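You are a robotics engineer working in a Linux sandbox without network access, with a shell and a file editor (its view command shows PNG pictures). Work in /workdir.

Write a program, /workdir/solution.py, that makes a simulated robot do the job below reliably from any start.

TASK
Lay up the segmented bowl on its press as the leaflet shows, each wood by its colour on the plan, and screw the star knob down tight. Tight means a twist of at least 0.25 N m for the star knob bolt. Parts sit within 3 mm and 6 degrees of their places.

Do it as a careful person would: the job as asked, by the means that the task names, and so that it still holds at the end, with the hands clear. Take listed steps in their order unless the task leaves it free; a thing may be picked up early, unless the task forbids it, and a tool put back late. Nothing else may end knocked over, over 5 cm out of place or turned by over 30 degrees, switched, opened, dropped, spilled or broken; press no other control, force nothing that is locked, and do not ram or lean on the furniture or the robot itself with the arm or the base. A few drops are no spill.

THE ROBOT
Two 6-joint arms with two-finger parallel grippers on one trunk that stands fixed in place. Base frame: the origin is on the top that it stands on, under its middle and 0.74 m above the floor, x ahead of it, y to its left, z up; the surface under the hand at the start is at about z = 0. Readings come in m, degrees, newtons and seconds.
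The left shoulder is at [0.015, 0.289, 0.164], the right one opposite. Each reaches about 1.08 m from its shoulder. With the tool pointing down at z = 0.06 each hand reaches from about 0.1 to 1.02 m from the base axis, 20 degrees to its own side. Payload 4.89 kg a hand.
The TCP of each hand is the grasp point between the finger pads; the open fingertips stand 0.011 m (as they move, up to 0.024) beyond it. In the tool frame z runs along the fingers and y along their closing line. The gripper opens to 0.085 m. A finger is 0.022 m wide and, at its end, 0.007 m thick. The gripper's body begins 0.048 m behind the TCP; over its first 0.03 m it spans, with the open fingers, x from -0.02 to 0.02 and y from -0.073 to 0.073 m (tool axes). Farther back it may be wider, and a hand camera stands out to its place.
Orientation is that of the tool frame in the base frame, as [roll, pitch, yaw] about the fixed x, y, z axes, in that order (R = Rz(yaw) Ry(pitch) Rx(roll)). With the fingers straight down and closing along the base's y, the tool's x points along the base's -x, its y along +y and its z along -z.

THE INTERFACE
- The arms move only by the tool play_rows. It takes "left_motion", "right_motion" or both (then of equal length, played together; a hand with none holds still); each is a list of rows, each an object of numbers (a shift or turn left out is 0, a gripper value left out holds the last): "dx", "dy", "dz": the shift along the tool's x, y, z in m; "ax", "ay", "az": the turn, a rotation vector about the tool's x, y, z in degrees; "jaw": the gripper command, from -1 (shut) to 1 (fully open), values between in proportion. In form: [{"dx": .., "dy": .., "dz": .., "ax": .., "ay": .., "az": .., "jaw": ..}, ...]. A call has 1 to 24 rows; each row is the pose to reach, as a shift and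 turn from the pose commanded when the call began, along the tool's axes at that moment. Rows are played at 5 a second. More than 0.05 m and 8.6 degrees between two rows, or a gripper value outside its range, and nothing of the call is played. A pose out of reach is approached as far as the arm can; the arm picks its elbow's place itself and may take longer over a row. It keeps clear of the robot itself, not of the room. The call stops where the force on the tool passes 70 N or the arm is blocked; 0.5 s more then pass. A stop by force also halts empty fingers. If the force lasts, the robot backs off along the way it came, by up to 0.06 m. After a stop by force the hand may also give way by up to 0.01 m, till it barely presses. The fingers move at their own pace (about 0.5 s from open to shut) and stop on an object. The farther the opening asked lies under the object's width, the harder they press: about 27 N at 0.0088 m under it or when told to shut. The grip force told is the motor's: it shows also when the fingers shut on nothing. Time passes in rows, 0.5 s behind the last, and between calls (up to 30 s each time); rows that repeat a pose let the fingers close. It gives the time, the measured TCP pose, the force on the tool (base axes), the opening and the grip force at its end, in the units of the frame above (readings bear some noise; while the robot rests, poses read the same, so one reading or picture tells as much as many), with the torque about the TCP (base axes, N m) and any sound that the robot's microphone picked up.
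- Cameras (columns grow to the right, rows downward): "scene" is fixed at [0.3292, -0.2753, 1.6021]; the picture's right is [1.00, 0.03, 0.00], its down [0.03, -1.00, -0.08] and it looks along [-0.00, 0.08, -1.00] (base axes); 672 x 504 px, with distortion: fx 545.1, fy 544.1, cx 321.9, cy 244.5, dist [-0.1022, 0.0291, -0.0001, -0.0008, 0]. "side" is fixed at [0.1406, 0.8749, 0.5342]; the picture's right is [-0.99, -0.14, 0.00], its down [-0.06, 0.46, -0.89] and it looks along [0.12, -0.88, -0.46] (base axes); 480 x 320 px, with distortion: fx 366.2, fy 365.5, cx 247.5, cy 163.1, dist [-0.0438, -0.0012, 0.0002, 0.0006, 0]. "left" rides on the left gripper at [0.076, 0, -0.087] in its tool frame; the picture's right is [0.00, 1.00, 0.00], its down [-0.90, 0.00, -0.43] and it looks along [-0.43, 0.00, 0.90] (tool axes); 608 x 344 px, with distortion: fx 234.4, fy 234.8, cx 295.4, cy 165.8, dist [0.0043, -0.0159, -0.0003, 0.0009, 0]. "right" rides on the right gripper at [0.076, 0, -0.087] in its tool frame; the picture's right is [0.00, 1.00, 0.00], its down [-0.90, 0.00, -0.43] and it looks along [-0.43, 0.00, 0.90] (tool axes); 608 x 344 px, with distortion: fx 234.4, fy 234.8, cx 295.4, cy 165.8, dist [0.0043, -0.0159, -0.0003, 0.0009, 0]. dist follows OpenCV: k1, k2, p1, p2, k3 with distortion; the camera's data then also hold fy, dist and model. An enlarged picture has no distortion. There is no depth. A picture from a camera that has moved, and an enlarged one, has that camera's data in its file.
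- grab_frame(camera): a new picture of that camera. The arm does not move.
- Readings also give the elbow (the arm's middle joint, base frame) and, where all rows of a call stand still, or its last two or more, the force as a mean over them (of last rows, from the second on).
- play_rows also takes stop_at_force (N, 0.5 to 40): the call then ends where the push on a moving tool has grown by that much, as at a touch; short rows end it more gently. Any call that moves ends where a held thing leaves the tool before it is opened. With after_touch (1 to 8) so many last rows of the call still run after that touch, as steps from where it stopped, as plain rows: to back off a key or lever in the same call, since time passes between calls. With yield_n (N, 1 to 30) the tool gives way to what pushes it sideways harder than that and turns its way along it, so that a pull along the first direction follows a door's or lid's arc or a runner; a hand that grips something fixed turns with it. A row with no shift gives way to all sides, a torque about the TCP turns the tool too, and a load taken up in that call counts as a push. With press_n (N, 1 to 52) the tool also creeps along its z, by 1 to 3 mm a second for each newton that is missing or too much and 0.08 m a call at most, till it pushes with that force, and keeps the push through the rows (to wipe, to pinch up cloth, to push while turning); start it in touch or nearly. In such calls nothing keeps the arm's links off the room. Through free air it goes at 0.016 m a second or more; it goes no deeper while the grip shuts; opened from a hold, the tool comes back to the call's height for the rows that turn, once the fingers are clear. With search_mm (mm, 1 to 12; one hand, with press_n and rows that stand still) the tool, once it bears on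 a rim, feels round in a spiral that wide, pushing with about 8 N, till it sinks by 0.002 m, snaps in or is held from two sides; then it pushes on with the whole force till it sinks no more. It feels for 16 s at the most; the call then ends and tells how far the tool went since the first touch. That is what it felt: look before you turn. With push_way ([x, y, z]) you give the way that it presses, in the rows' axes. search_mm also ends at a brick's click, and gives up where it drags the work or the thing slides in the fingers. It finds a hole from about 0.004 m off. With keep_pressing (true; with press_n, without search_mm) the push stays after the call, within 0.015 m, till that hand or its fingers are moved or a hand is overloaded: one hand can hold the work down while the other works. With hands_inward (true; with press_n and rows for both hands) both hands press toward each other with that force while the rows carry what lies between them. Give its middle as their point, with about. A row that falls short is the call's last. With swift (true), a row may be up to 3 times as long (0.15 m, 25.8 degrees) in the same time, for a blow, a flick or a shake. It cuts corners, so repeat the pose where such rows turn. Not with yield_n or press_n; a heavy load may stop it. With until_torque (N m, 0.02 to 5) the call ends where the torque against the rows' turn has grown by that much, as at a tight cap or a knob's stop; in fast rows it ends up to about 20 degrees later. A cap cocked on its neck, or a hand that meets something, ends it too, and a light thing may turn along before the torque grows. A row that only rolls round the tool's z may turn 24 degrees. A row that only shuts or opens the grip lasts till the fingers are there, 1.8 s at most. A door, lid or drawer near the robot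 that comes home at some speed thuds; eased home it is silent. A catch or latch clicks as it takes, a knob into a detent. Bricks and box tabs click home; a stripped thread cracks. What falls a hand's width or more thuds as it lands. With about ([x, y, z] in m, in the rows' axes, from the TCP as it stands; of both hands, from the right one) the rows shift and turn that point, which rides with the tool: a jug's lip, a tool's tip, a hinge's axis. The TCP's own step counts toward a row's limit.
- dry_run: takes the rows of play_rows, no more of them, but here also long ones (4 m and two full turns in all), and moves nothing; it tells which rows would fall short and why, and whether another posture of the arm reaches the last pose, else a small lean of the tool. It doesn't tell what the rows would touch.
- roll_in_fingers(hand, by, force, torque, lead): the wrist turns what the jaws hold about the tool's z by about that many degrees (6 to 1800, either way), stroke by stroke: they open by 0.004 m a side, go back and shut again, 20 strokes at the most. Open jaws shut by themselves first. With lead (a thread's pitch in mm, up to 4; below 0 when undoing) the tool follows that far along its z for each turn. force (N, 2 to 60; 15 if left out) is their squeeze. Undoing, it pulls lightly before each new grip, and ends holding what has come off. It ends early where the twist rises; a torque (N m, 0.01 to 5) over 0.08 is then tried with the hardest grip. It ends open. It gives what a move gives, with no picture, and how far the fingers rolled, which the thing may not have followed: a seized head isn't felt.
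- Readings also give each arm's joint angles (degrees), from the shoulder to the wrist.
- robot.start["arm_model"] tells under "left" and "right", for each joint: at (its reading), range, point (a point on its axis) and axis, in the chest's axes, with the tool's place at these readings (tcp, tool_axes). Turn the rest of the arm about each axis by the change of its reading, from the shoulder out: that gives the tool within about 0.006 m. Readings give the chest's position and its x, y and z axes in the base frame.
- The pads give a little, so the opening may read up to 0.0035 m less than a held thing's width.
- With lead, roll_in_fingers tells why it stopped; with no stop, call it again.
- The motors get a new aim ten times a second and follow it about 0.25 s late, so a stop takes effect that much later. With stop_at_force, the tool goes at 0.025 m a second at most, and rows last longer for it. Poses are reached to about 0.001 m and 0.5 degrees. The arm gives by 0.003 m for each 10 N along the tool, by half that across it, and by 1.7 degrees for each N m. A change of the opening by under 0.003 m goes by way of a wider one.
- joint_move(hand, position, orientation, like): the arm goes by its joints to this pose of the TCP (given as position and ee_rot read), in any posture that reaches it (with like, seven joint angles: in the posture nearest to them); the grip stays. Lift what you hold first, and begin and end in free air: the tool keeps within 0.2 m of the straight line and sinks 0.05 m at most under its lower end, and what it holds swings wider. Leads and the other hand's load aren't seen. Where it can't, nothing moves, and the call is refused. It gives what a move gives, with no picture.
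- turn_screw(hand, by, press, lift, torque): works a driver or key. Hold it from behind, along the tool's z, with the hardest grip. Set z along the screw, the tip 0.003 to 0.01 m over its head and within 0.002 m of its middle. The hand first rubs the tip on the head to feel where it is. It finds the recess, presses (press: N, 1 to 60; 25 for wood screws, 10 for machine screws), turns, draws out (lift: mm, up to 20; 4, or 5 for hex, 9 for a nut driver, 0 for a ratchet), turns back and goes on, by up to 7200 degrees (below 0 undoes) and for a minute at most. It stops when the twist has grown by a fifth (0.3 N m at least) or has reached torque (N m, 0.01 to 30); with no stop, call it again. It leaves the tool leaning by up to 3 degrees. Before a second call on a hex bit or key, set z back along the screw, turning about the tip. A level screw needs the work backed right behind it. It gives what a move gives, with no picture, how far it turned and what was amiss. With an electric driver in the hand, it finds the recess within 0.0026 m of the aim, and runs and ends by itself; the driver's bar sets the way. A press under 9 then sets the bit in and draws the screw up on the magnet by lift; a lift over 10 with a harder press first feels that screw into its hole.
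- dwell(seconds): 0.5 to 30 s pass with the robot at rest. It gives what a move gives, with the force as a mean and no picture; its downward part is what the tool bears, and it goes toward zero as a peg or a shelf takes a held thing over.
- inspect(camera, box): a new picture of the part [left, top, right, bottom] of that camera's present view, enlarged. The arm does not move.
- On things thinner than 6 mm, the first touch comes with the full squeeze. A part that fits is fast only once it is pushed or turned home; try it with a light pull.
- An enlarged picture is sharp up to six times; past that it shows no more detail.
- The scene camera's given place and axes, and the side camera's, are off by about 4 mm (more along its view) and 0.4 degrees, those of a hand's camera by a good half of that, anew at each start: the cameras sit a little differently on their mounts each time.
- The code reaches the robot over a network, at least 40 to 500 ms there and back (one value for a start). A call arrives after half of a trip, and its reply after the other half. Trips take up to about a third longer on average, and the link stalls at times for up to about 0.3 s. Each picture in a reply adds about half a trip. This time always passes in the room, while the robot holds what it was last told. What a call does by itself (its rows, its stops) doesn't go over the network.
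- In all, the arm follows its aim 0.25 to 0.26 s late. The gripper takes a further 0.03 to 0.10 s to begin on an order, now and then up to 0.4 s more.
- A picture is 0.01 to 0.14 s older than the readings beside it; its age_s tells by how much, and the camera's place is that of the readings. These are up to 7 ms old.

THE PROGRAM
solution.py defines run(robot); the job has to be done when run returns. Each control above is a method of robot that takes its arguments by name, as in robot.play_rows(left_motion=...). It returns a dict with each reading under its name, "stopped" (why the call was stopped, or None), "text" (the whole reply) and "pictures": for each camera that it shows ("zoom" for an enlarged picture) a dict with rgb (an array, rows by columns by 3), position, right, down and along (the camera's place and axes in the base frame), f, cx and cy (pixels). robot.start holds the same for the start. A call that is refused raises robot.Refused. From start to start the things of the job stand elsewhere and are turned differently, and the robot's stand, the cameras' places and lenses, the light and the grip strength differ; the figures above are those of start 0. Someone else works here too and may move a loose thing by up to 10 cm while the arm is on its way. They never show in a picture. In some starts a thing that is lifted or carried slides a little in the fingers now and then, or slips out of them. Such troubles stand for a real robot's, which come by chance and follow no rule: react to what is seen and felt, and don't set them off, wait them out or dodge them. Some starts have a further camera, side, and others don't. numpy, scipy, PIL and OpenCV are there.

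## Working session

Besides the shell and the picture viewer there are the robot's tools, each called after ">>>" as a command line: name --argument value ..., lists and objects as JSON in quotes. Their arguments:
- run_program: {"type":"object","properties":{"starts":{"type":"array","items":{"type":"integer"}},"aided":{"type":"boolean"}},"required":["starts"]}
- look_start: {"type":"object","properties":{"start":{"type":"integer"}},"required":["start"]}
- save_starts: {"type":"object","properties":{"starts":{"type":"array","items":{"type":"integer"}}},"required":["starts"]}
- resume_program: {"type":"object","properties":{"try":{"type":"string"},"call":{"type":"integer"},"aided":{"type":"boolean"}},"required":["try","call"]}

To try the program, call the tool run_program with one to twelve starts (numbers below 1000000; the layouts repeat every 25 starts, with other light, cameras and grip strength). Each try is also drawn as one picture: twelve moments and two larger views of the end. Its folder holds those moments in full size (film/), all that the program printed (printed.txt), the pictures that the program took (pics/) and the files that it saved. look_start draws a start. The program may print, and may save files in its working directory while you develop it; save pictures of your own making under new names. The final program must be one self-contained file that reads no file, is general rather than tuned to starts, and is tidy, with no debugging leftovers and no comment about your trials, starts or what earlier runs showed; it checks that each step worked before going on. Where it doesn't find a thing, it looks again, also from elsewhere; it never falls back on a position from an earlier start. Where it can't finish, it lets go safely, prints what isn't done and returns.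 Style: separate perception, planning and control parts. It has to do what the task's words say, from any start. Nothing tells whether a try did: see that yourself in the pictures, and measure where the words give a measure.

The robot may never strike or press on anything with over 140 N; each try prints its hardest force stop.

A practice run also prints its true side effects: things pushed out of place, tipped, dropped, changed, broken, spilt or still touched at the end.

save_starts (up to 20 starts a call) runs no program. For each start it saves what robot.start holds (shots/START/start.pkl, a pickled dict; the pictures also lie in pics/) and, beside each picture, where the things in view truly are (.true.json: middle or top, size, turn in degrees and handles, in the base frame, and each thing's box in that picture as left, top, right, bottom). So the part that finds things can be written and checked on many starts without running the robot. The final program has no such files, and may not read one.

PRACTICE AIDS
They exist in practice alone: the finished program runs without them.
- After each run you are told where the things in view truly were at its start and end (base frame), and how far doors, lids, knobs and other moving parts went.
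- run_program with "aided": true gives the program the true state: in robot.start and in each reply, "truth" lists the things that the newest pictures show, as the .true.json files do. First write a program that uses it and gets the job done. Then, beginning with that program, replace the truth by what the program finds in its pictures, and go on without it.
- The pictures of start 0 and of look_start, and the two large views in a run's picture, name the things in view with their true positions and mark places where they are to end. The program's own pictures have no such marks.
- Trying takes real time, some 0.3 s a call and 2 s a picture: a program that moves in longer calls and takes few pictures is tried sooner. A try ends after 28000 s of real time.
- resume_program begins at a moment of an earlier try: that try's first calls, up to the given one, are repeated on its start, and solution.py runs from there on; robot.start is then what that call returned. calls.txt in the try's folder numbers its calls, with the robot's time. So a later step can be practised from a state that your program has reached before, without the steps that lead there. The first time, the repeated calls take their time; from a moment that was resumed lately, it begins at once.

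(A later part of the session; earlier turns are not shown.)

```bash
cd /workdir; ls; ls src dev; wc -l src/*.py; cat src/00_geometry.py src/10_models.py
```

```text
dev
pics
runs
shots
solution.py
src
start0
dev:
S.py
V.py
_built.py
a.png
b.png
ba.py
build.py
c.png
cal1.pkl
cal2.pkl
d.png
e1.py
e2.py
e3.py
f1.py
g1.py
g2.py
geo.py
hooks.py
kin0.py
lay.py
lc.png
lib0.py
lr.png
m0.png
m1.png
m1.py
m2.png
m2.py
m3.png
m3.py
m4.py
m5.py
m6.py
m7.py
mont.py
p1.py
res.py
sb.png
sc.png
sheet.py
show.py
t0.py
t1.py
t2.py
t3.py
t_survey.py
v1.py
v2.py

src:
00_geometry.py
10_models.py
20_picture.py
21_edges.py
22_finder.py
23_world.py
30_kinematics.py
31_space.py
32_transfer.py
40_control.py
50_job.py
  152 src/00_geometry.py
  199 src/10_models.py
   71 src/20_picture.py
  212 src/21_edges.py
  155 src/22_finder.py
   90 src/23_world.py
   81 src/30_kinematics.py
  120 src/31_space.py
  148 src/32_transfer.py
  165 src/40_control.py
  339 src/50_job.py
 1732 total
"""Lay up the segmented bowl on its press and screw the star knob down tight.

The order is the leaflet's: short cream, short brown, long red and long cream segments, each
at a field of its colour on the plan, then rim ring, pressure plate, washer and bolt.

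The file has six parts: geometry, models, perception, planning, control and the job.
Lengths are in millimetres, angles in degrees and poses are 4 x 4 matrices; only the class
Link speaks to the robot, in the robot's units.
"""

import itertools
import math
from dataclasses import dataclass, field

import cv2
import numpy as np
from scipy.optimize import least_squares, minimize
from scipy.spatial.transform import Rotation


class Trouble(Exception):
    """A step did not work; the caller looks again and retries, or gives up."""


# ======================================================================================
# Geometry
# ======================================================================================

UP = np.array([0.0, 0.0, 1.0])


def unit(vectors):
    vectors = np.asarray(vectors, float)
    return vectors / np.maximum(np.linalg.norm(vectors, axis=-1, keepdims=True), 1e-12)


def length(vectors):
    return np.linalg.norm(vectors, axis=-1)


def heading(degrees):
    """Level unit vectors that point the given ways."""
    angle = np.radians(degrees)
    return np.stack([np.cos(angle), np.sin(angle), np.zeros_like(angle)], -1)


def bearing(vector):
    return math.degrees(math.atan2(vector[1], vector[0]))


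def frame(position, rotation=np.eye(3)):
    pose = np.eye(4)
    pose[:3, :3], pose[:3, 3] = rotation, position
    return pose


def shift(x=0.0, y=0.0, z=0.0):
    return frame((x, y, z))


def turn(axis, degrees):
    cos, sin = math.cos(math.radians(degrees)), math.sin(math.radians(degrees))
    i, j = {"x": (1, 2), "y": (2, 0), "z": (0, 1)}[axis]
    pose = np.eye(4)
    pose[i, i], pose[i, j], pose[j, i], pose[j, j] = cos, -sin, sin, cos
    return pose


def flat(x, y, z=0.0, yaw=0.0):
    return shift(x, y, z) @ turn("z", yaw)


def inverse(pose):
    return frame(-pose[:3, :3].T @ pose[:3, 3], pose[:3, :3].T)


def carry(pose, points):
    return np.asarray(points, float) @ pose[:3, :3].T + pose[:3, 3]


def to_twist(pose):
    """A pose as six numbers: its shift and its rotation vector."""
    return np.r_[pose[:3, 3], np.degrees(Rotation.from_matrix(pose[:3, :3]).as_rotvec())]


def from_twist(twist):
    return frame(twist[:3], cv2.Rodrigues(np.radians(np.asarray(twist[3:], float)))[0])


def apart(first, second):
    """How far two poses lie apart, and by what angle."""
    cos = (np.sum(first[:3, :3] * second[:3, :3]) - 1) / 2
    return length(first[:3, 3] - second[:3, 3]), math.degrees(math.acos(np.clip(cos, -1, 1)))


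def lean(pose):
    """The angle between a pose's z axis and the vertical."""
    return math.degrees(math.acos(np.clip(pose[2, 2], -1, 1)))


def facing(direction):
    """A rotation whose z axis points along a direction."""
    z_axis = unit(direction)
    x_axis = unit(np.cross((0, 1, 0) if abs(z_axis[1]) < 0.9 else (1, 0, 0), z_axis))
    return np.c_[x_axis, np.cross(z_axis, x_axis), z_axis]


def straight(start, end, step, swing):
    """Poses along the straight way from start (left out) to end."""
    twist = to_twist(inverse(start) @ end)
    count = max(1, math.ceil(length(twist[:3]) / step), math.ceil(length(twist[3:]) / swing))
    return [start @ from_twist(twist * k / count) for k in range(1, count + 1)]


def spaced(start, end, count):
    return np.linspace(np.asarray(start, float), np.asarray(end, float), count)


DOWN = turn("y", 180)


class Solid:
    """A convex prism, a cylinder or a tube that stands along the z axis of its pose."""

    def __init__(self, bottom, top, radius=0.0, bore=0.0, outline=None, pose=np.eye(4)):
        self.bottom, self.top, self.radius, self.bore = bottom, top, radius, bore
        self.pose, self.back = pose, inverse(pose)
        self.outline = None if outline is None else np.asarray(outline, float)
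        rim = radius * heading(np.arange(0, 360, 15))[:, :2] if outline is None else self.outline
        sides = np.roll(rim, -1, 0) - rim
        self.normals = unit(np.c_[sides[:, 1], -sides[:, 0]])
        self.offsets = np.sum(self.normals * rim, 1)
        self.corners = carry(pose, [(x, y, z) for z in (bottom, top) for x, y in rim])

    def distance(self, points):
        """The signed distance from its surface."""
        local = carry(self.back, points)
        if self.outline is None:
            radial = np.hypot(local[..., 0], local[..., 1])
            across = radial - self.radius
            if self.bore:
                across = np.maximum(across, self.bore - radial)
        else:
            across = np.max(local[..., :2] @ self.normals.T - self.offsets, -1)
        along = np.maximum(self.bottom - local[..., 2], local[..., 2] - self.top)
        outside = np.hypot(np.maximum(across, 0), np.maximum(along, 0))
        return outside + np.minimum(np.maximum(across, along), 0)


def box(x_range, y_range, z_range, pose=np.eye(4)):
    (x0, x1), (y0, y1) = x_range, y_range
    return Solid(*z_range, outline=[(x0, y0), (x1, y0), (x1, y1), (x0, y1)], pose=pose)


# ======================================================================================
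# Models: the parts, the fixtures and the hand
# ======================================================================================

PLAN_HEIGHT, DISC_HEIGHT, PRESS_RADIUS = 18.0, 32.0, 126.0
INNER_FIELDS, OUTER_FIELDS = (77.0, 99.0), (102.0, 119.5)
SEGMENT_HEIGHT, DOWEL_HEIGHT, DOWEL_RADIUS = 22.0, 9.0, 3.0
SHORT_RADIUS, LONG_RADIUS = 58.0, 70.0
RING_HEIGHT, RING_BORE, RING_RADIUS, RING_HOLES = 12.0, 63.5, 93.0, 78.0
SPIGOT_HEIGHT, PLATE_TOP, RECESS_FLOOR, BOSS_TOP = 6.5, 15.5, 32.5, 36.5
WASHER_HEIGHT = 12.7
SHAFT_LENGTH, COLLAR_HEIGHT, KNOB_TOP, KNOB_RADIUS, THREAD_PITCH = 104.0, 8.0, 26.0, 26.3, 1.5
FULL_OPENING = 85.0
TABLE = np.array([(-40.0, -720.0), (770.0, 560.0)])


def circle(centre, radius, count, start=0.0, end=360.0):
    """Points of a level circle, each with its tangent."""
    angles = start + (np.arange(count) + 0.5) / count * (end - start)
    return np.c_[np.asarray(centre, float) + radius * heading(angles), heading(angles + 90)]


def line(start, end, spacing=3.0):
    """Points of a straight edge, each with its tangent."""
    start, end = np.asarray(start, float), np.asarray(end, float)
    count = max(2, round(length(end - start) / spacing))
    points = spaced(start, end, count + 2)[1:-1]
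    return np.c_[points, np.tile(unit(end - start), (count, 1))]


def fingertip(opening):
    """How far the fingertips stand beyond the TCP."""
    return np.interp(opening, [0, 28, 45, 60, 85], [24.0, 23.7, 21.9, 19.0, 10.6])


@dataclass(eq=False)
class Grip:
    """A way to hold a part. An exact grip lines the part up well enough to fit it."""
    tool: np.ndarray
    width: float
    cost: float
    exact: bool


def grips_round(axes, width, depths, cost=0.0, exact=lambda angle: False, angles=range(0, 360, 15)):
    """Grips that close along the y axis of axes and come from all round it, at angle 0 from +z."""
    return [Grip(axes @ turn("y", angle) @ DOWN @ turn("z", flip) @ shift(z=depth - fingertip(width)),
                 width, cost + 0.3 * rank, exact(angle))
            for angle in angles for flip in (0, 180) for rank, depth in enumerate(depths)]


@dataclass(eq=False)
class Shape:
    """What is known of a kind of thing, in its own frame.

    edges holds points with tangents; rods holds (x, y, bottom, top, radius) of upright round
    pieces, whose outline depends on the view; rests are the poses in which it lies on the table,
    where it looks the same again after a turn by period; its heart is the middle of its bulk.
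    """
    name: str
    colour: str
    solids: list
    edges: np.ndarray = field(default_factory=lambda: np.zeros((0, 6)))
    rods: list = field(default_factory=list)
    grips: list = field(default_factory=list)
    rests: list = field(default_factory=lambda: [np.eye(4)])
    period: float = 360.0
    heart: tuple = None
    clear_support: float = 0.8

    def __post_init__(self):
        self.corners = np.vstack([solid.corners for solid in self.solids])
        self.centre = (self.corners.min(0) + self.corners.max(0)) / 2
        self.heart = self.centre if self.heart is None else np.asarray(self.heart, float)
        self.reach = length(self.corners - self.centre).max()
        axes = [spaced((x, y, bottom), (x, y, top), 12) for x, y, bottom, top, _ in self.rods]
        self.skin = np.vstack([self.corners, self.edges[::2, :3], *axes])


@dataclass(eq=False)
class Thing:
    shape: Shape
    pose: np.ndarray
    seated: bool = False

    @property
    def centre(self):
        return carry(self.pose, self.shape.centre)

    def distance(self, points):
        local = carry(inverse(self.pose), points)
        return np.min([solid.distance(local) for solid in self.shape.solids], 0)


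def segment_shape(name, colour, outer, inner, width, hole, dowels):
    top, half = SEGMENT_HEIGHT, width / 2
    outline = [(-inner / 2, -half), (inner / 2, -half), (outer / 2, half), (-outer / 2, half)]
    solids = [Solid(0, top, outline=outline)]
    solids += [Solid(top, top + DOWEL_HEIGHT, DOWEL_RADIUS, pose=shift(x, y)) for x, y in dowels]
    edges = []
    for first, second in zip(outline, outline[1:] + outline[:1]):
        edges += [line((*first, z), (*second, z)) for z in (0, top)] + [line((*first, 0), (*first, top))]
    edges += [circle((side * hole[0], hole[1], z), hole[2], 14) for side in (-1, 1) for z in (0, top)]
    rods = [(x, y, top + 1, top + DOWEL_HEIGHT - 2, DOWEL_RADIUS) for x, y in dowels]
    grips = grips_round(shift(z=top / 2), width, (6, 2, -2), exact=lambda angle: angle == 0)
    grips += grips_round(flat(0, half - 5, top / 2, 90), outer, (6, 2), cost=2.0)
    return Shape(name, colour, solids, np.vstack(edges), rods, grips)


def round_grips(width, tip_height, radius=0.0):
    """Grips from above on a round part, through its middle or on its band at a radius."""
    return [grip for yaw in range(0, 360 if radius else 180, 15)
            for grip in grips_round(turn("z", yaw) @ shift(0, radius, tip_height), width, (0,), angles=(0,),
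                                    exact=lambda angle: True)]


def ring_shape():
    holes = RING_HOLES * heading(np.arange(0, 360, 90)) + RING_HEIGHT * UP
    solids = [Solid(0, RING_HEIGHT - 1, RING_RADIUS, RING_BORE), Solid(0, RING_HEIGHT, RING_RADIUS - 1, RING_BORE + 1)]
    edges = [circle((0, 0, RING_HEIGHT), RING_BORE + 1, 60), circle((0, 0, RING_HEIGHT - 1), RING_RADIUS, 90)]
    edges += [circle(hole, 3.55, 20) for hole in holes]
    grips = round_grips(RING_RADIUS - RING_BORE, 2.5, (RING_RADIUS + RING_BORE) / 2)
    return Shape("rim ring", "brown", solids, np.vstack(edges), grips=grips, period=90, clear_support=0.7)


def plate_shape():
    solids = [Solid(SPIGOT_HEIGHT, PLATE_TOP - 1, 84.2), Solid(0, PLATE_TOP, 62, 6), Solid(0, BOSS_TOP - 1, 25, 17),
              Solid(0, BOSS_TOP, 24, 18), Solid(0, RECESS_FLOOR, 25, 7.3)]
    edges = [circle((0, 0, PLATE_TOP - 1), 84.2, 90), circle((0, 0, BOSS_TOP - 1), 25, 40),
             circle((0, 0, BOSS_TOP), 17.8, 40), circle((0, 0, RECESS_FLOOR - 1.5), 5.73, 20)]
    return Shape("pressure plate", "tan", solids, np.vstack(edges), grips=round_grips(50, PLATE_TOP + 3), period=0)


def washer_shape():
    solids = [Solid(0, WASHER_HEIGHT - 1, 16, 7.3), Solid(0, WASHER_HEIGHT, 15, 7.3)]
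    edges = [circle((0, 0, WASHER_HEIGHT), 15, 48), circle((0, 0, WASHER_HEIGHT), 7.3, 24)]
    grips = round_grips(32, BOSS_TOP - RECESS_FLOOR + 1)
    for yaw in range(0, 180, 30):
        grips += grips_round(flat(0, 0, WASHER_HEIGHT / 2, yaw), 32, (2, -2), 2.0, angles=(-45, -30, -15, 15, 30, 45))
    return Shape("washer", "grey", solids, np.vstack(edges), grips=grips, period=0)


def bolt_shape():
    solids = [Solid(-SHAFT_LENGTH, 0, 4.6), Solid(0, COLLAR_HEIGHT, 11.5), Solid(COLLAR_HEIGHT, KNOB_TOP, 21.5),
              Solid(COLLAR_HEIGHT + 3, KNOB_TOP - 3, KNOB_RADIUS - 1)]
    edges = [circle((0, 0, -SHAFT_LENGTH), 4, 16), circle((0, 0, 0), 11.5, 24)]
    edges += [circle((0, 0, z), 21.5, 36) for z in (COLLAR_HEIGHT, KNOB_TOP)]
    rods = [(0, 0, -SHAFT_LENGTH + 2, -2, 4.6), (0, 0, 1, COLLAR_HEIGHT - 1, 11.5)]
    grips = grips_round(shift(z=(COLLAR_HEIGHT + KNOB_TOP) / 2), 2 * KNOB_RADIUS, (12, 7))
    for grip in grips:
        shaft = -grip.tool[2, :3]
        grip.exact = shaft[0] > 0.2 and shaft[2] > 0.2
        grip.cost += 5 * max(0.0, shaft[0] - 0.72)
    for below in (18, 35):
        grips += grips_round(shift(z=-below), 9.5, (6, 3), 2.0, angles=(60, 75, 90, 105, 120, 240, 255, 270, 285, 300))
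    lying = shift(z=21.8) @ turn("y", 80.5)
    return Shape("star knob bolt", "grey", solids, np.vstack(edges), rods, grips, [lying], heart=(0, 0, 15), clear_support=0.65)


def leaflet_shape():
    """A sloping sheet on a stand; its frame lies in the middle of its lower edge."""
    slope = turn("y", 29)
    return Shape("leaflet", "mixed", [box((0, 6), (-212, 212), (0, 306), slope), box((60, 190), (-212, 212), (0, 100))],
                 heart=(60, 0, 105))


SHORT_DOWELS = [(-12.68, 5.75), (12.68, 5.75)]
SHORT_CREAM = segment_shape("short cream segment", "cream", 58.85, 35.5, 28, (8.45, -4.67, 3.35), SHORT_DOWELS)
SHORT_BROWN = segment_shape("short brown segment", "brown", 58.85, 35.5, 28, (8.45, -4.67, 3.35), SHORT_DOWELS)
LONG_RED = segment_shape("long red segment", "red", 69.3, 44.5, 30, (12.68, -6.25, 3.5), [(0, 8)])
LONG_CREAM = segment_shape("long cream segment", "cream", 69.3, 44.5, 30, (12.68, -6.25, 3.5), [])
SEGMENTS = (SHORT_CREAM, SHORT_BROWN, LONG_RED, LONG_CREAM)
RING, PLATE, WASHER, BOLT, LEAFLET = ring_shape(), plate_shape(), washer_shape(), bolt_shape(), leaflet_shape()
PRESS = Shape("press", "mixed", [Solid(0, PLAN_HEIGHT, PRESS_RADIUS), Solid(PLAN_HEIGHT, DISC_HEIGHT, 68),
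                               Solid(DISC_HEIGHT, DISC_HEIGHT + DOWEL_HEIGHT, 57, 51)], period=0)
HOLDER = Shape("bolt holder", "tan", [Solid(0, 40, 38), Solid(40, 70, 32), Solid(70, 90, 24), Solid(90, 111, 18)], period=0)
MAST = Shape("mast", "grey", [Solid(0, 32, 52), Solid(0, 120, 28), box((-130, 74), (-27, 27), (82, 113)),
                               Solid(0, 650, 22, pose=shift(z=110) @ turn("y", -14)),
                               box((-260, -70), (-100, 100), (700, 900))])
ARM_BASE = Shape("arm base", "grey", [Solid(0, 100, 75), Solid(100, 230, 60)])
ROOM = Shape("wall and next benches", "grey", [box((850, 1000), (-1500, 1500), (0, 1500)),
                                                box((-100, 850), (800, 1500), (0, 150)),
                                                box((-100, 850), (-1500, -900), (0, 150))])

CAMERA_MOUNT = frame((75.8, 0.1, -87.0), (turn("y", -25.5) @ turn("z", 90))[:3, :3])


def hand_balls(opening):
    """The gripper with its camera as rows of (x, y, z, radius) in the tool frame; fingers first."""
    tip, half = fingertip(opening), opening / 2
    finger = [(x, half + 3.5, tip - 3.5, 3.5) for x in (-7.5, 0, 7.5)]
    finger += [(x, half + 6.5, tip - back, 6.5) for x in (-5, 5) for back in (11, 20, 29)]
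    finger += [(x, half + 13, tip - 40, 10) for x in (-5, 5)] + [(x, half + 22, tip - 52, 11) for x in (-9, 9)]
    finger += [(x, half / 2 + 37, tip / 2 - 70, 13) for x in (-6, 6)] + [(0, half / 4 + 42, -80, 19)]
    finger += [(x, 12 + (half + 2) * share, tip * share - 62 + 22 * share, 8) for x in (-12, 0, 12) for share in (0.2, 0.55)]
    body = [(0, 0, -100, 40), (0, 0, -130, 40), (83, 0, -97, 23), (55, 0, -112, 20), (-47, 0, -98, 17)]
    return np.array([(x, side * y, z, radius) for side in (-1, 1) for x, y, z, radius in finger] + body)
```

```bash
cd /workdir; cat src/30_kinematics.py src/31_space.py src/32_transfer.py
```

```text
# ======================================================================================
# Planning
# ======================================================================================

JOINT_LOW = np.array([-166.0, -60.0, 12.0, -60.0, 25.0, -171.0])
JOINT_HIGH = np.array([166.0, 100.0, 160.0, 265.0, 155.0, 171.0])
UPPER_ARM, FOREARM, WRIST_OFFSET, WRIST_DROP, TOOL_LENGTH = 425.0, 392.0, 134.0, 100.0, 242.0
SHOULDER_OFFSET = 138.0
MIRROR = np.diag([1.0, -1.0, 1.0, 1.0])


class Chain:
    """The kinematics of one arm; the left one is the right one's mirror image."""

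    def __init__(self, shoulder):
        self.mirror = MIRROR if shoulder[1] > 0 else np.eye(4)
        self.shoulder = np.asarray(shoulder, float)
        self.origin = carry(self.mirror, shoulder)

    def _links(self, joints):
        pan, lift, bend, nod, yaw, roll = np.radians(np.atleast_2d(joints)).T[..., None]
        ahead = np.c_[np.cos(pan), np.sin(pan), 0 * pan]
        side = np.c_[-np.sin(pan), np.cos(pan), 0 * pan]

        def pitched(angle):
            return np.sin(angle) * ahead + np.cos(angle) * UP

        normal, drop = pitched(lift + bend - nod), pitched(lift + bend - nod + np.pi / 2)
        along = np.cos(yaw) * side - np.sin(yaw) * normal
        elbow = self.origin + UPPER_ARM * pitched(lift)
        wrist = elbow + FOREARM * pitched(lift + bend)
        hinge = wrist + WRIST_OFFSET * side + WRIST_DROP * drop
        x_axis = -drop * np.cos(roll) - np.cross(along, drop) * np.sin(roll)
        tool = np.tile(np.eye(4), (len(pan), 1, 1))
        tool[:, :3] = np.stack([x_axis, np.cross(along, x_axis), along, hinge + TOOL_LENGTH * along], -1)
        return side, drop, along, elbow, wrist, hinge, self.mirror @ tool @ self.mirror

    def tools(self, joints):
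        return self._links(joints)[-1]

    def joints(self, tools):
        """The joint angles for tool poses, elbow up; rows of NaN where out of reach."""
        tools = self.mirror @ np.reshape(tools, (-1, 4, 4)) @ self.mirror
        x_axis, along = tools[:, :3, 0], tools[:, :3, 2]
        hinge = tools[:, :3, 3] - TOOL_LENGTH * along - self.origin
        with np.errstate(invalid="ignore", divide="ignore"):
            pan = np.arctan2(hinge[:, 1], hinge[:, 0]) - np.arcsin(WRIST_OFFSET / length(hinge[:, :2]))
            ahead = heading(np.degrees(pan))
            side = np.cross(UP, ahead)
            yaw = np.arccos(np.sum(along * side, 1))
            normal = (np.cos(yaw)[:, None] * side - along) / np.sin(yaw)[:, None]
            drop = np.cross(side, normal)
            wrist = hinge - WRIST_DROP * drop
            out, up = np.sum(wrist * ahead, 1), wrist[:, 2]
            bend = np.arccos((out**2 + up**2 - UPPER_ARM**2 - FOREARM**2) / (2 * UPPER_ARM * FOREARM))
            lift = np.arctan2(out, up) - np.arctan2(FOREARM * np.sin(bend), UPPER_ARM + FOREARM * np.cos(bend))
            nod = lift + bend - np.arctan2(np.sum(normal * ahead, 1), normal[:, 2])
            roll = np.arctan2(-np.sum(x_axis * np.cross(along, drop), 1), -np.sum(x_axis * drop, 1))
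            joints = np.degrees(np.c_[pan, lift, bend, nod, yaw, roll])
            joints = JOINT_LOW + (joints - JOINT_LOW) % 360
            joints[~np.all(joints <= JOINT_HIGH, 1)] = np.nan
        return joints

    def limbs(self, joints):
        """Each limb as (centres, radius) of a row of balls, for every row of joint angles."""
        side, drop, along, elbow, wrist, hinge, _ = self._links(joints)
        origin = np.broadcast_to(self.origin, side.shape)
        out = SHOULDER_OFFSET * side
        capsules = {
            "shoulder": (origin, origin + out + 15 * side, 66, 4),
            "upper arm": (origin + out, elbow + out, 58, 9),
            "elbow": (elbow + out + 15 * side, elbow, 64, 4),
            "forearm": (elbow + 7 * side, wrist + 7 * side, 47, 10),
            "wrist 1": (wrist - 12 * side, wrist + WRIST_OFFSET * side, 45, 5),
            "wrist 2": (hinge - (WRIST_DROP + 12) * drop, hinge, 44, 4),
            "wrist 3": (hinge - 20 * along, hinge + 80 * along, 43, 4),
        }
        return {name: (carry(self.mirror, spaced(start, end, count).swapaxes(0, 1)), radius)
                for name, (start, end, radius, count) in capsules.items()}


ARM_MARGIN, ROBOT_MARGIN, TRAVEL_MARGIN = 10.0, 9.0, 24.0
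PARKED = np.array([-160.0, 15.0, 85.0, 100.0, 90.0, 0.0])


def as_balls(limbs, names):
    """Some limbs as centres (poses x balls x 3) and radii."""
    chosen = [limbs[name] for name in names]
    return (np.concatenate([centres for centres, _ in chosen], 1),
            np.concatenate([np.full(centres.shape[1], radius) for centres, radius in chosen]))


def arm_balls(chain, joints, opening):
    """A whole arm as rows of (x, y, z, radius)."""
    limbs, hand = chain.limbs(joints), hand_balls(opening)
    centres, radii = as_balls(limbs, limbs)
    return np.vstack([np.c_[centres[0], radii], np.c_[carry(chain.tools(joints)[0], hand[:, :3]), hand[:, 3]]])


def between_balls(centres, radii, others, other_radii):
    """For each pose, the least room between two sets of balls."""
    squares = (np.sum(centres**2, -1)[:, :, None] + np.sum(others**2, -1)[:, None]
               - 2 * centres @ others.swapaxes(1, 2))
    return np.min(np.sqrt(np.maximum(squares, 0)) - radii[:, None] - other_radii, (1, 2))


def room_to_things(centres, radii, things, horizon=40.0):
    """For each pose, the least room between balls and things, up to the horizon."""
    room = np.full(len(centres), horizon)
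    lowest = centres[..., 2] - radii
    for thing in things:
        poses, balls = np.nonzero(lowest < carry(thing.pose, thing.shape.corners)[:, 2].max() + horizon)
        points = centres[poses, balls]
        near = length(points - thing.centre) < thing.shape.reach + radii[balls] + horizon
        if near.any():
            np.minimum.at(room, poses[near], thing.distance(points[near]) - radii[balls[near]])
    return room


@dataclass
class Space:
    """The room that one arm has, with its fingers at an opening and perhaps a load between them."""
    chain: Chain
    things: list
    other_arm: np.ndarray
    opening: float
    load: np.ndarray = field(default_factory=lambda: np.zeros((0, 3)))

    def room(self, joints):
        """For each row of joint angles, the least room anywhere; far below zero where out of reach."""
        joints = np.atleast_2d(joints)
        room = np.full(len(joints), -99.0)
        valid = ~np.isnan(joints[:, 0])
        if valid.any():
            room[valid] = self._room(joints[valid])
        return room

    def _room(self, joints):
        tools, limbs = self.chain.tools(joints), self.chain.limbs(joints)
        balls = np.vstack([hand_balls(self.opening), np.c_[self.load, np.full(len(self.load), 2.0)]])
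        hand = balls[:, :3] @ tools[:, :3, :3].swapaxes(1, 2) + tools[:, None, :3, 3]
        arm, arm_radii = as_balls(limbs, ("upper arm", "elbow", "forearm", "wrist 1", "wrist 2", "wrist 3"))
        centres, radii = np.concatenate([hand, arm], 1), np.r_[balls[:, 3], arm_radii + ARM_MARGIN]
        bases = [thing for thing in self.things if thing.shape is ARM_BASE]
        rest = [thing for thing in self.things if thing.shape is not ARM_BASE]
        wrist, wrist_radii = as_balls(limbs, ("wrist 2", "wrist 3"))
        front, front_radii = np.concatenate([hand, wrist], 1), np.r_[balls[:, 3], wrist_radii]
        robot = np.min([room_to_things(front, front_radii, bases),
                        between_balls(centres, radii, self.other_arm[None, :, :3], self.other_arm[:, 3]),
                        between_balls(hand, balls[:, 3], *as_balls(limbs, ("forearm",))),
                        between_balls(front, front_radii, *as_balls(limbs, ("shoulder", "upper arm"))) - 15], 0)
        table = np.min(centres[..., 2] - radii, 1)
        return np.min([room_to_things(centres, radii, rest), robot - ROBOT_MARGIN, table + 1], 0)

    def room_along(self, tools):
        return self.room(self.chain.joints(tools))

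    def sweep(self, way, step=12.0):
        """Joint angles at short steps along a way through joint space."""
        pieces = [way[:1]]
        for start, end in zip(way, way[1:]):
            span = np.abs(end - start) @ np.radians([800, 800, 550, 350, 300, 150])
            pieces.append(spaced(start, end, 2 + int(span / step))[1:])
        return np.vstack(pieces)

    def _is_free(self, way, ends):
        """Whether a way keeps the travel margin, which may shrink towards its two ends."""
        for step in (80.0, 14.0):
            joints = self.sweep(way, step)
            places = self.chain.tools(joints)[:, :3, 3]
            needed = np.min([room - 2 + 0.2 * length(places - place) for place, room in ends], 0)
            if np.any(self.room(joints) < np.minimum(needed, TRAVEL_MARGIN)):
                return False
        return True

    def _raised(self, tool, height, sideways=(0, 0)):
        return self.chain.joints(shift(*sideways, max(0.0, height - tool[2, 3])) @ tool)[0]

    def _ways(self, start, goal):
        """Ways to try: straight, then ever higher, then by random detours."""
        first, last = self.chain.tools([start, goal])
        yield [start, goal]
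        for height in (130, 165, 200, 250, 320, 400):
            yield [start, self._raised(first, height), self._raised(last, height), goal]
        chance = np.random.default_rng(0)
        for attempt in range(500):
            ends = [self._raised(tool, chance.uniform(120, 400), chance.normal(0, 50, 2)) for tool in (first, last)]
            middle = (ends[0] + ends[1]) / 2 + chance.normal(0, (15, 15, 15, 0, 0, 40))
            middle[3] += middle[1] + middle[2] - (ends[0] + ends[1])[1:3].sum() / 2
            yield [start, ends[0], *[np.clip(middle, JOINT_LOW, JOINT_HIGH)] * (attempt % 2), ends[1], goal]

    def route(self, start, goal):
        """A free way between two sets of joint angles, or None."""
        ends = list(zip(self.chain.tools([start, goal])[:, :3, 3], self.room([start, goal])))
        for way in self._ways(start, goal):
            way = np.array(way)
            if not np.isnan(way).any() and self._is_free(way, ends):
                return way
        return None


HOVER, LEAST_ROOM, EASY = 70.0, 1.0, 10.0


@dataclass(eq=False)
class Transfer:
    """A thing, the grip and arm that take it, the gap beside each open finger, and where it goes."""
    side: str
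    thing: Thing
    grip: Grip
    gap: float
    cost: float
    target: np.ndarray = None

    @property
    def opening(self):
        return min(FULL_OPENING, self.grip.width + 2 * self.gap)


def waiting_height(shape):
    """How far above its seat a part waits before it goes down."""
    return SHAFT_LENGTH + 20 if shape is BOLT else 45.0


def tightness(room):
    return 8 / (np.maximum(room, 0) + 0.5)


class Planner:
    """Chooses arms, grips and places. The arm that does not work is taken to be parked."""

    def __init__(self, world, chains):
        self.world, self.chains = world, chains
        self.failed = []

    def space(self, side, opening, without=None, held=None, other_arm=None):
        """The room of an arm; held is the pose in the tool frame of the thing left out."""
        if other_arm is None:
            other_arm = arm_balls(next(chain for name, chain in self.chains.items() if name != side), PARKED, FULL_OPENING)
        load = np.zeros((0, 3)) if held is None else carry(held, without.shape.skin)
        return Space(self.chains[side], self.world.things(without), other_arm, opening, load)

    def way_in(self, side, tools, opening, without):
        """The least room for the open hand on its way along the tool to each pose."""
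        space, room = self.space(side, opening, without), np.full(len(tools), 40.0)
        for back in (0, 12, 28, 48, HOVER):
            alive = room > 0
            room[alive] = np.minimum(room[alive], space.room_along(tools[alive] @ shift(z=-back)))
        return room

    def holds(self, side, thing, grips):
        """The grips with which an arm can take a thing as it lies."""
        options = []
        for width in {grip.width for grip in grips}:
            chosen = [grip for grip in grips if grip.width == width and (thing.pose @ grip.tool)[2, 2] < -0.4]
            tools = np.reshape([thing.pose @ grip.tool for grip in chosen], (-1, 4, 4))
            shut = self.space(side, width, thing).room_along(tools)
            gaps = np.array([6.0, 4.5, 3.0])
            rooms = np.array([np.minimum(shut, self.way_in(side, tools, width + 2 * gap, thing)) for gap in gaps])
            costs = tightness(rooms) + tightness(gaps)[:, None]
            for index, (grip, tool) in enumerate(zip(chosen, tools)):
                best = np.argmin(costs[:, index])
                if rooms[best, index] > LEAST_ROOM:
                    tries = sum(name == side and max(apart(tool, other)) < 12 for name, other in self.failed)
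                    cost = costs[best, index] + grip.cost + 0.02 * lean(tool @ DOWN) + 6 * tries
                    options.append(Transfer(side, thing, grip, gaps[best], cost))
        return options

    def deliveries(self, hold, targets):
        """A hold completed by each of the targets at which the arm can set the thing down."""
        side, thing, grip = hold.side, hold.thing, hold.grip
        targets = np.array([target for target in targets if (target @ grip.tool)[2, 2] < -0.15]).reshape(-1, 4, 4)
        tools, chain = targets @ grip.tool, self.chains[side]
        room = self.way_in(side, tools, grip.width + 8, thing)
        loaded = self.space(side, grip.width, thing, inverse(grip.tool))
        alive = room > LEAST_ROOM
        room[alive] = np.minimum(room[alive], loaded.room_along(shift(z=waiting_height(thing.shape)) @ tools[alive]))
        joints, start = chain.joints(tools), chain.joints(thing.pose @ grip.tool)
        slack = np.min(np.minimum(joints - JOINT_LOW, JOINT_HIGH - joints), 1)
        costs = hold.cost + tightness(room) + tightness(slack) + 0.004 * np.abs(joints - start).sum(1)
        return [Transfer(side, thing, grip, hold.gap, cost + 0.02 * lean(tool @ DOWN), target)
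                for target, tool, cost, free in zip(targets, tools, costs, room) if free > LEAST_ROOM]

    def onto_press(self, things, working):
        """The best way to take one of some things of a kind straight to a seat, or None."""
        options = []
        for side, thing in itertools.product(self.chains, things):
            holds = self.holds(side, thing, [grip for grip in thing.shape.grips if grip.exact])
            for hold in sorted(holds, key=lambda option: option.cost)[:12]:
                options += self.deliveries(hold, self.world.seats(thing.shape))
        return min(options, key=lambda option: option.cost + 2.5 * (option.side != working), default=None)

    def free_places(self, thing):
        """Places on the table with room for a thing and a hand round it, the nearest first."""
        places = np.array([(x, y, 12.0) for x in range(240, 580, 30) for y in range(-510, 460, 30)])
        room = np.min([other.distance(places) for other in self.world.things(thing)], 0) - thing.shape.reach
        costs = length(places - thing.centre) + 6 * np.maximum(45 - room, 0)
        return [places[index] * (1, 1, 0) for index in np.argsort(costs) if room[index] > 8]

    def onto_table(self, holds, rests, places=6):
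        """For holds of one thing, the ways to set it down on a free place in one of its rests, best first."""
        thing, options = holds[0].thing, []
        for rank, place in enumerate(self.free_places(thing)[:3 * places:3]):
            targets = [frame(place) @ turn("z", yaw) @ shift(*-carry(rest, thing.shape.centre)[:2]) @ rest
                       for rest in rests for yaw in range(0, 360, 30)]
            for hold in holds:
                for option in self.deliveries(hold, targets):
                    option.cost += 0.5 * rank
                    options.append(option)
        return sorted(options, key=lambda option: option.cost)

    def _cost_from(self, option):
        """What it would cost to take a thing to the press from where an option sets it down."""
        thing, pose = option.thing, option.thing.pose
        thing.pose = option.target
        onward = self.onto_press([thing], option.side)
        thing.pose = pose
        return math.inf if onward is None else onward.cost

    def aside(self, thing, needed):
        """The best way to move a thing to a free place: if it is needed, so that it can go on from there."""
        holds = [hold for side in self.chains for hold in self.holds(side, thing, thing.shape.grips)]
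        if not holds:
            return None
        holds = sorted(holds, key=lambda hold: hold.cost)[:16]
        for option in self.onto_table(holds, thing.shape.rests[:1])[:40:4]:
            if not needed or self._cost_from(option) < EASY:
                return option
        return None

    def next_transfer(self, shape, working):
        """The next step towards seating a part of a kind, and whether it ends at the seat."""
        things = [thing for thing in self.world.loose if thing.shape is shape]
        direct = self.onto_press(things, working)
        if direct is not None and direct.cost < EASY:
            return direct, True
        detours = [option for option in (self.aside(thing, True) for thing in things) if option is not None]
        detour = min(detours, key=lambda option: option.cost, default=None)
        if direct is not None and (detour is None or direct.cost < detour.cost + 3):
            return direct, True
        neighbours = [other for other in self.world.loose if other.shape in COUNTS and other not in things]
        neighbours.sort(key=lambda other: min(other.distance(thing.centre) for thing in things))
        for other in neighbours[:3]:
            detour = detour or self.aside(other, False)
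        if detour is None:
            raise Trouble(f"there is no way to take the {shape.name}")
        return detour, False
```

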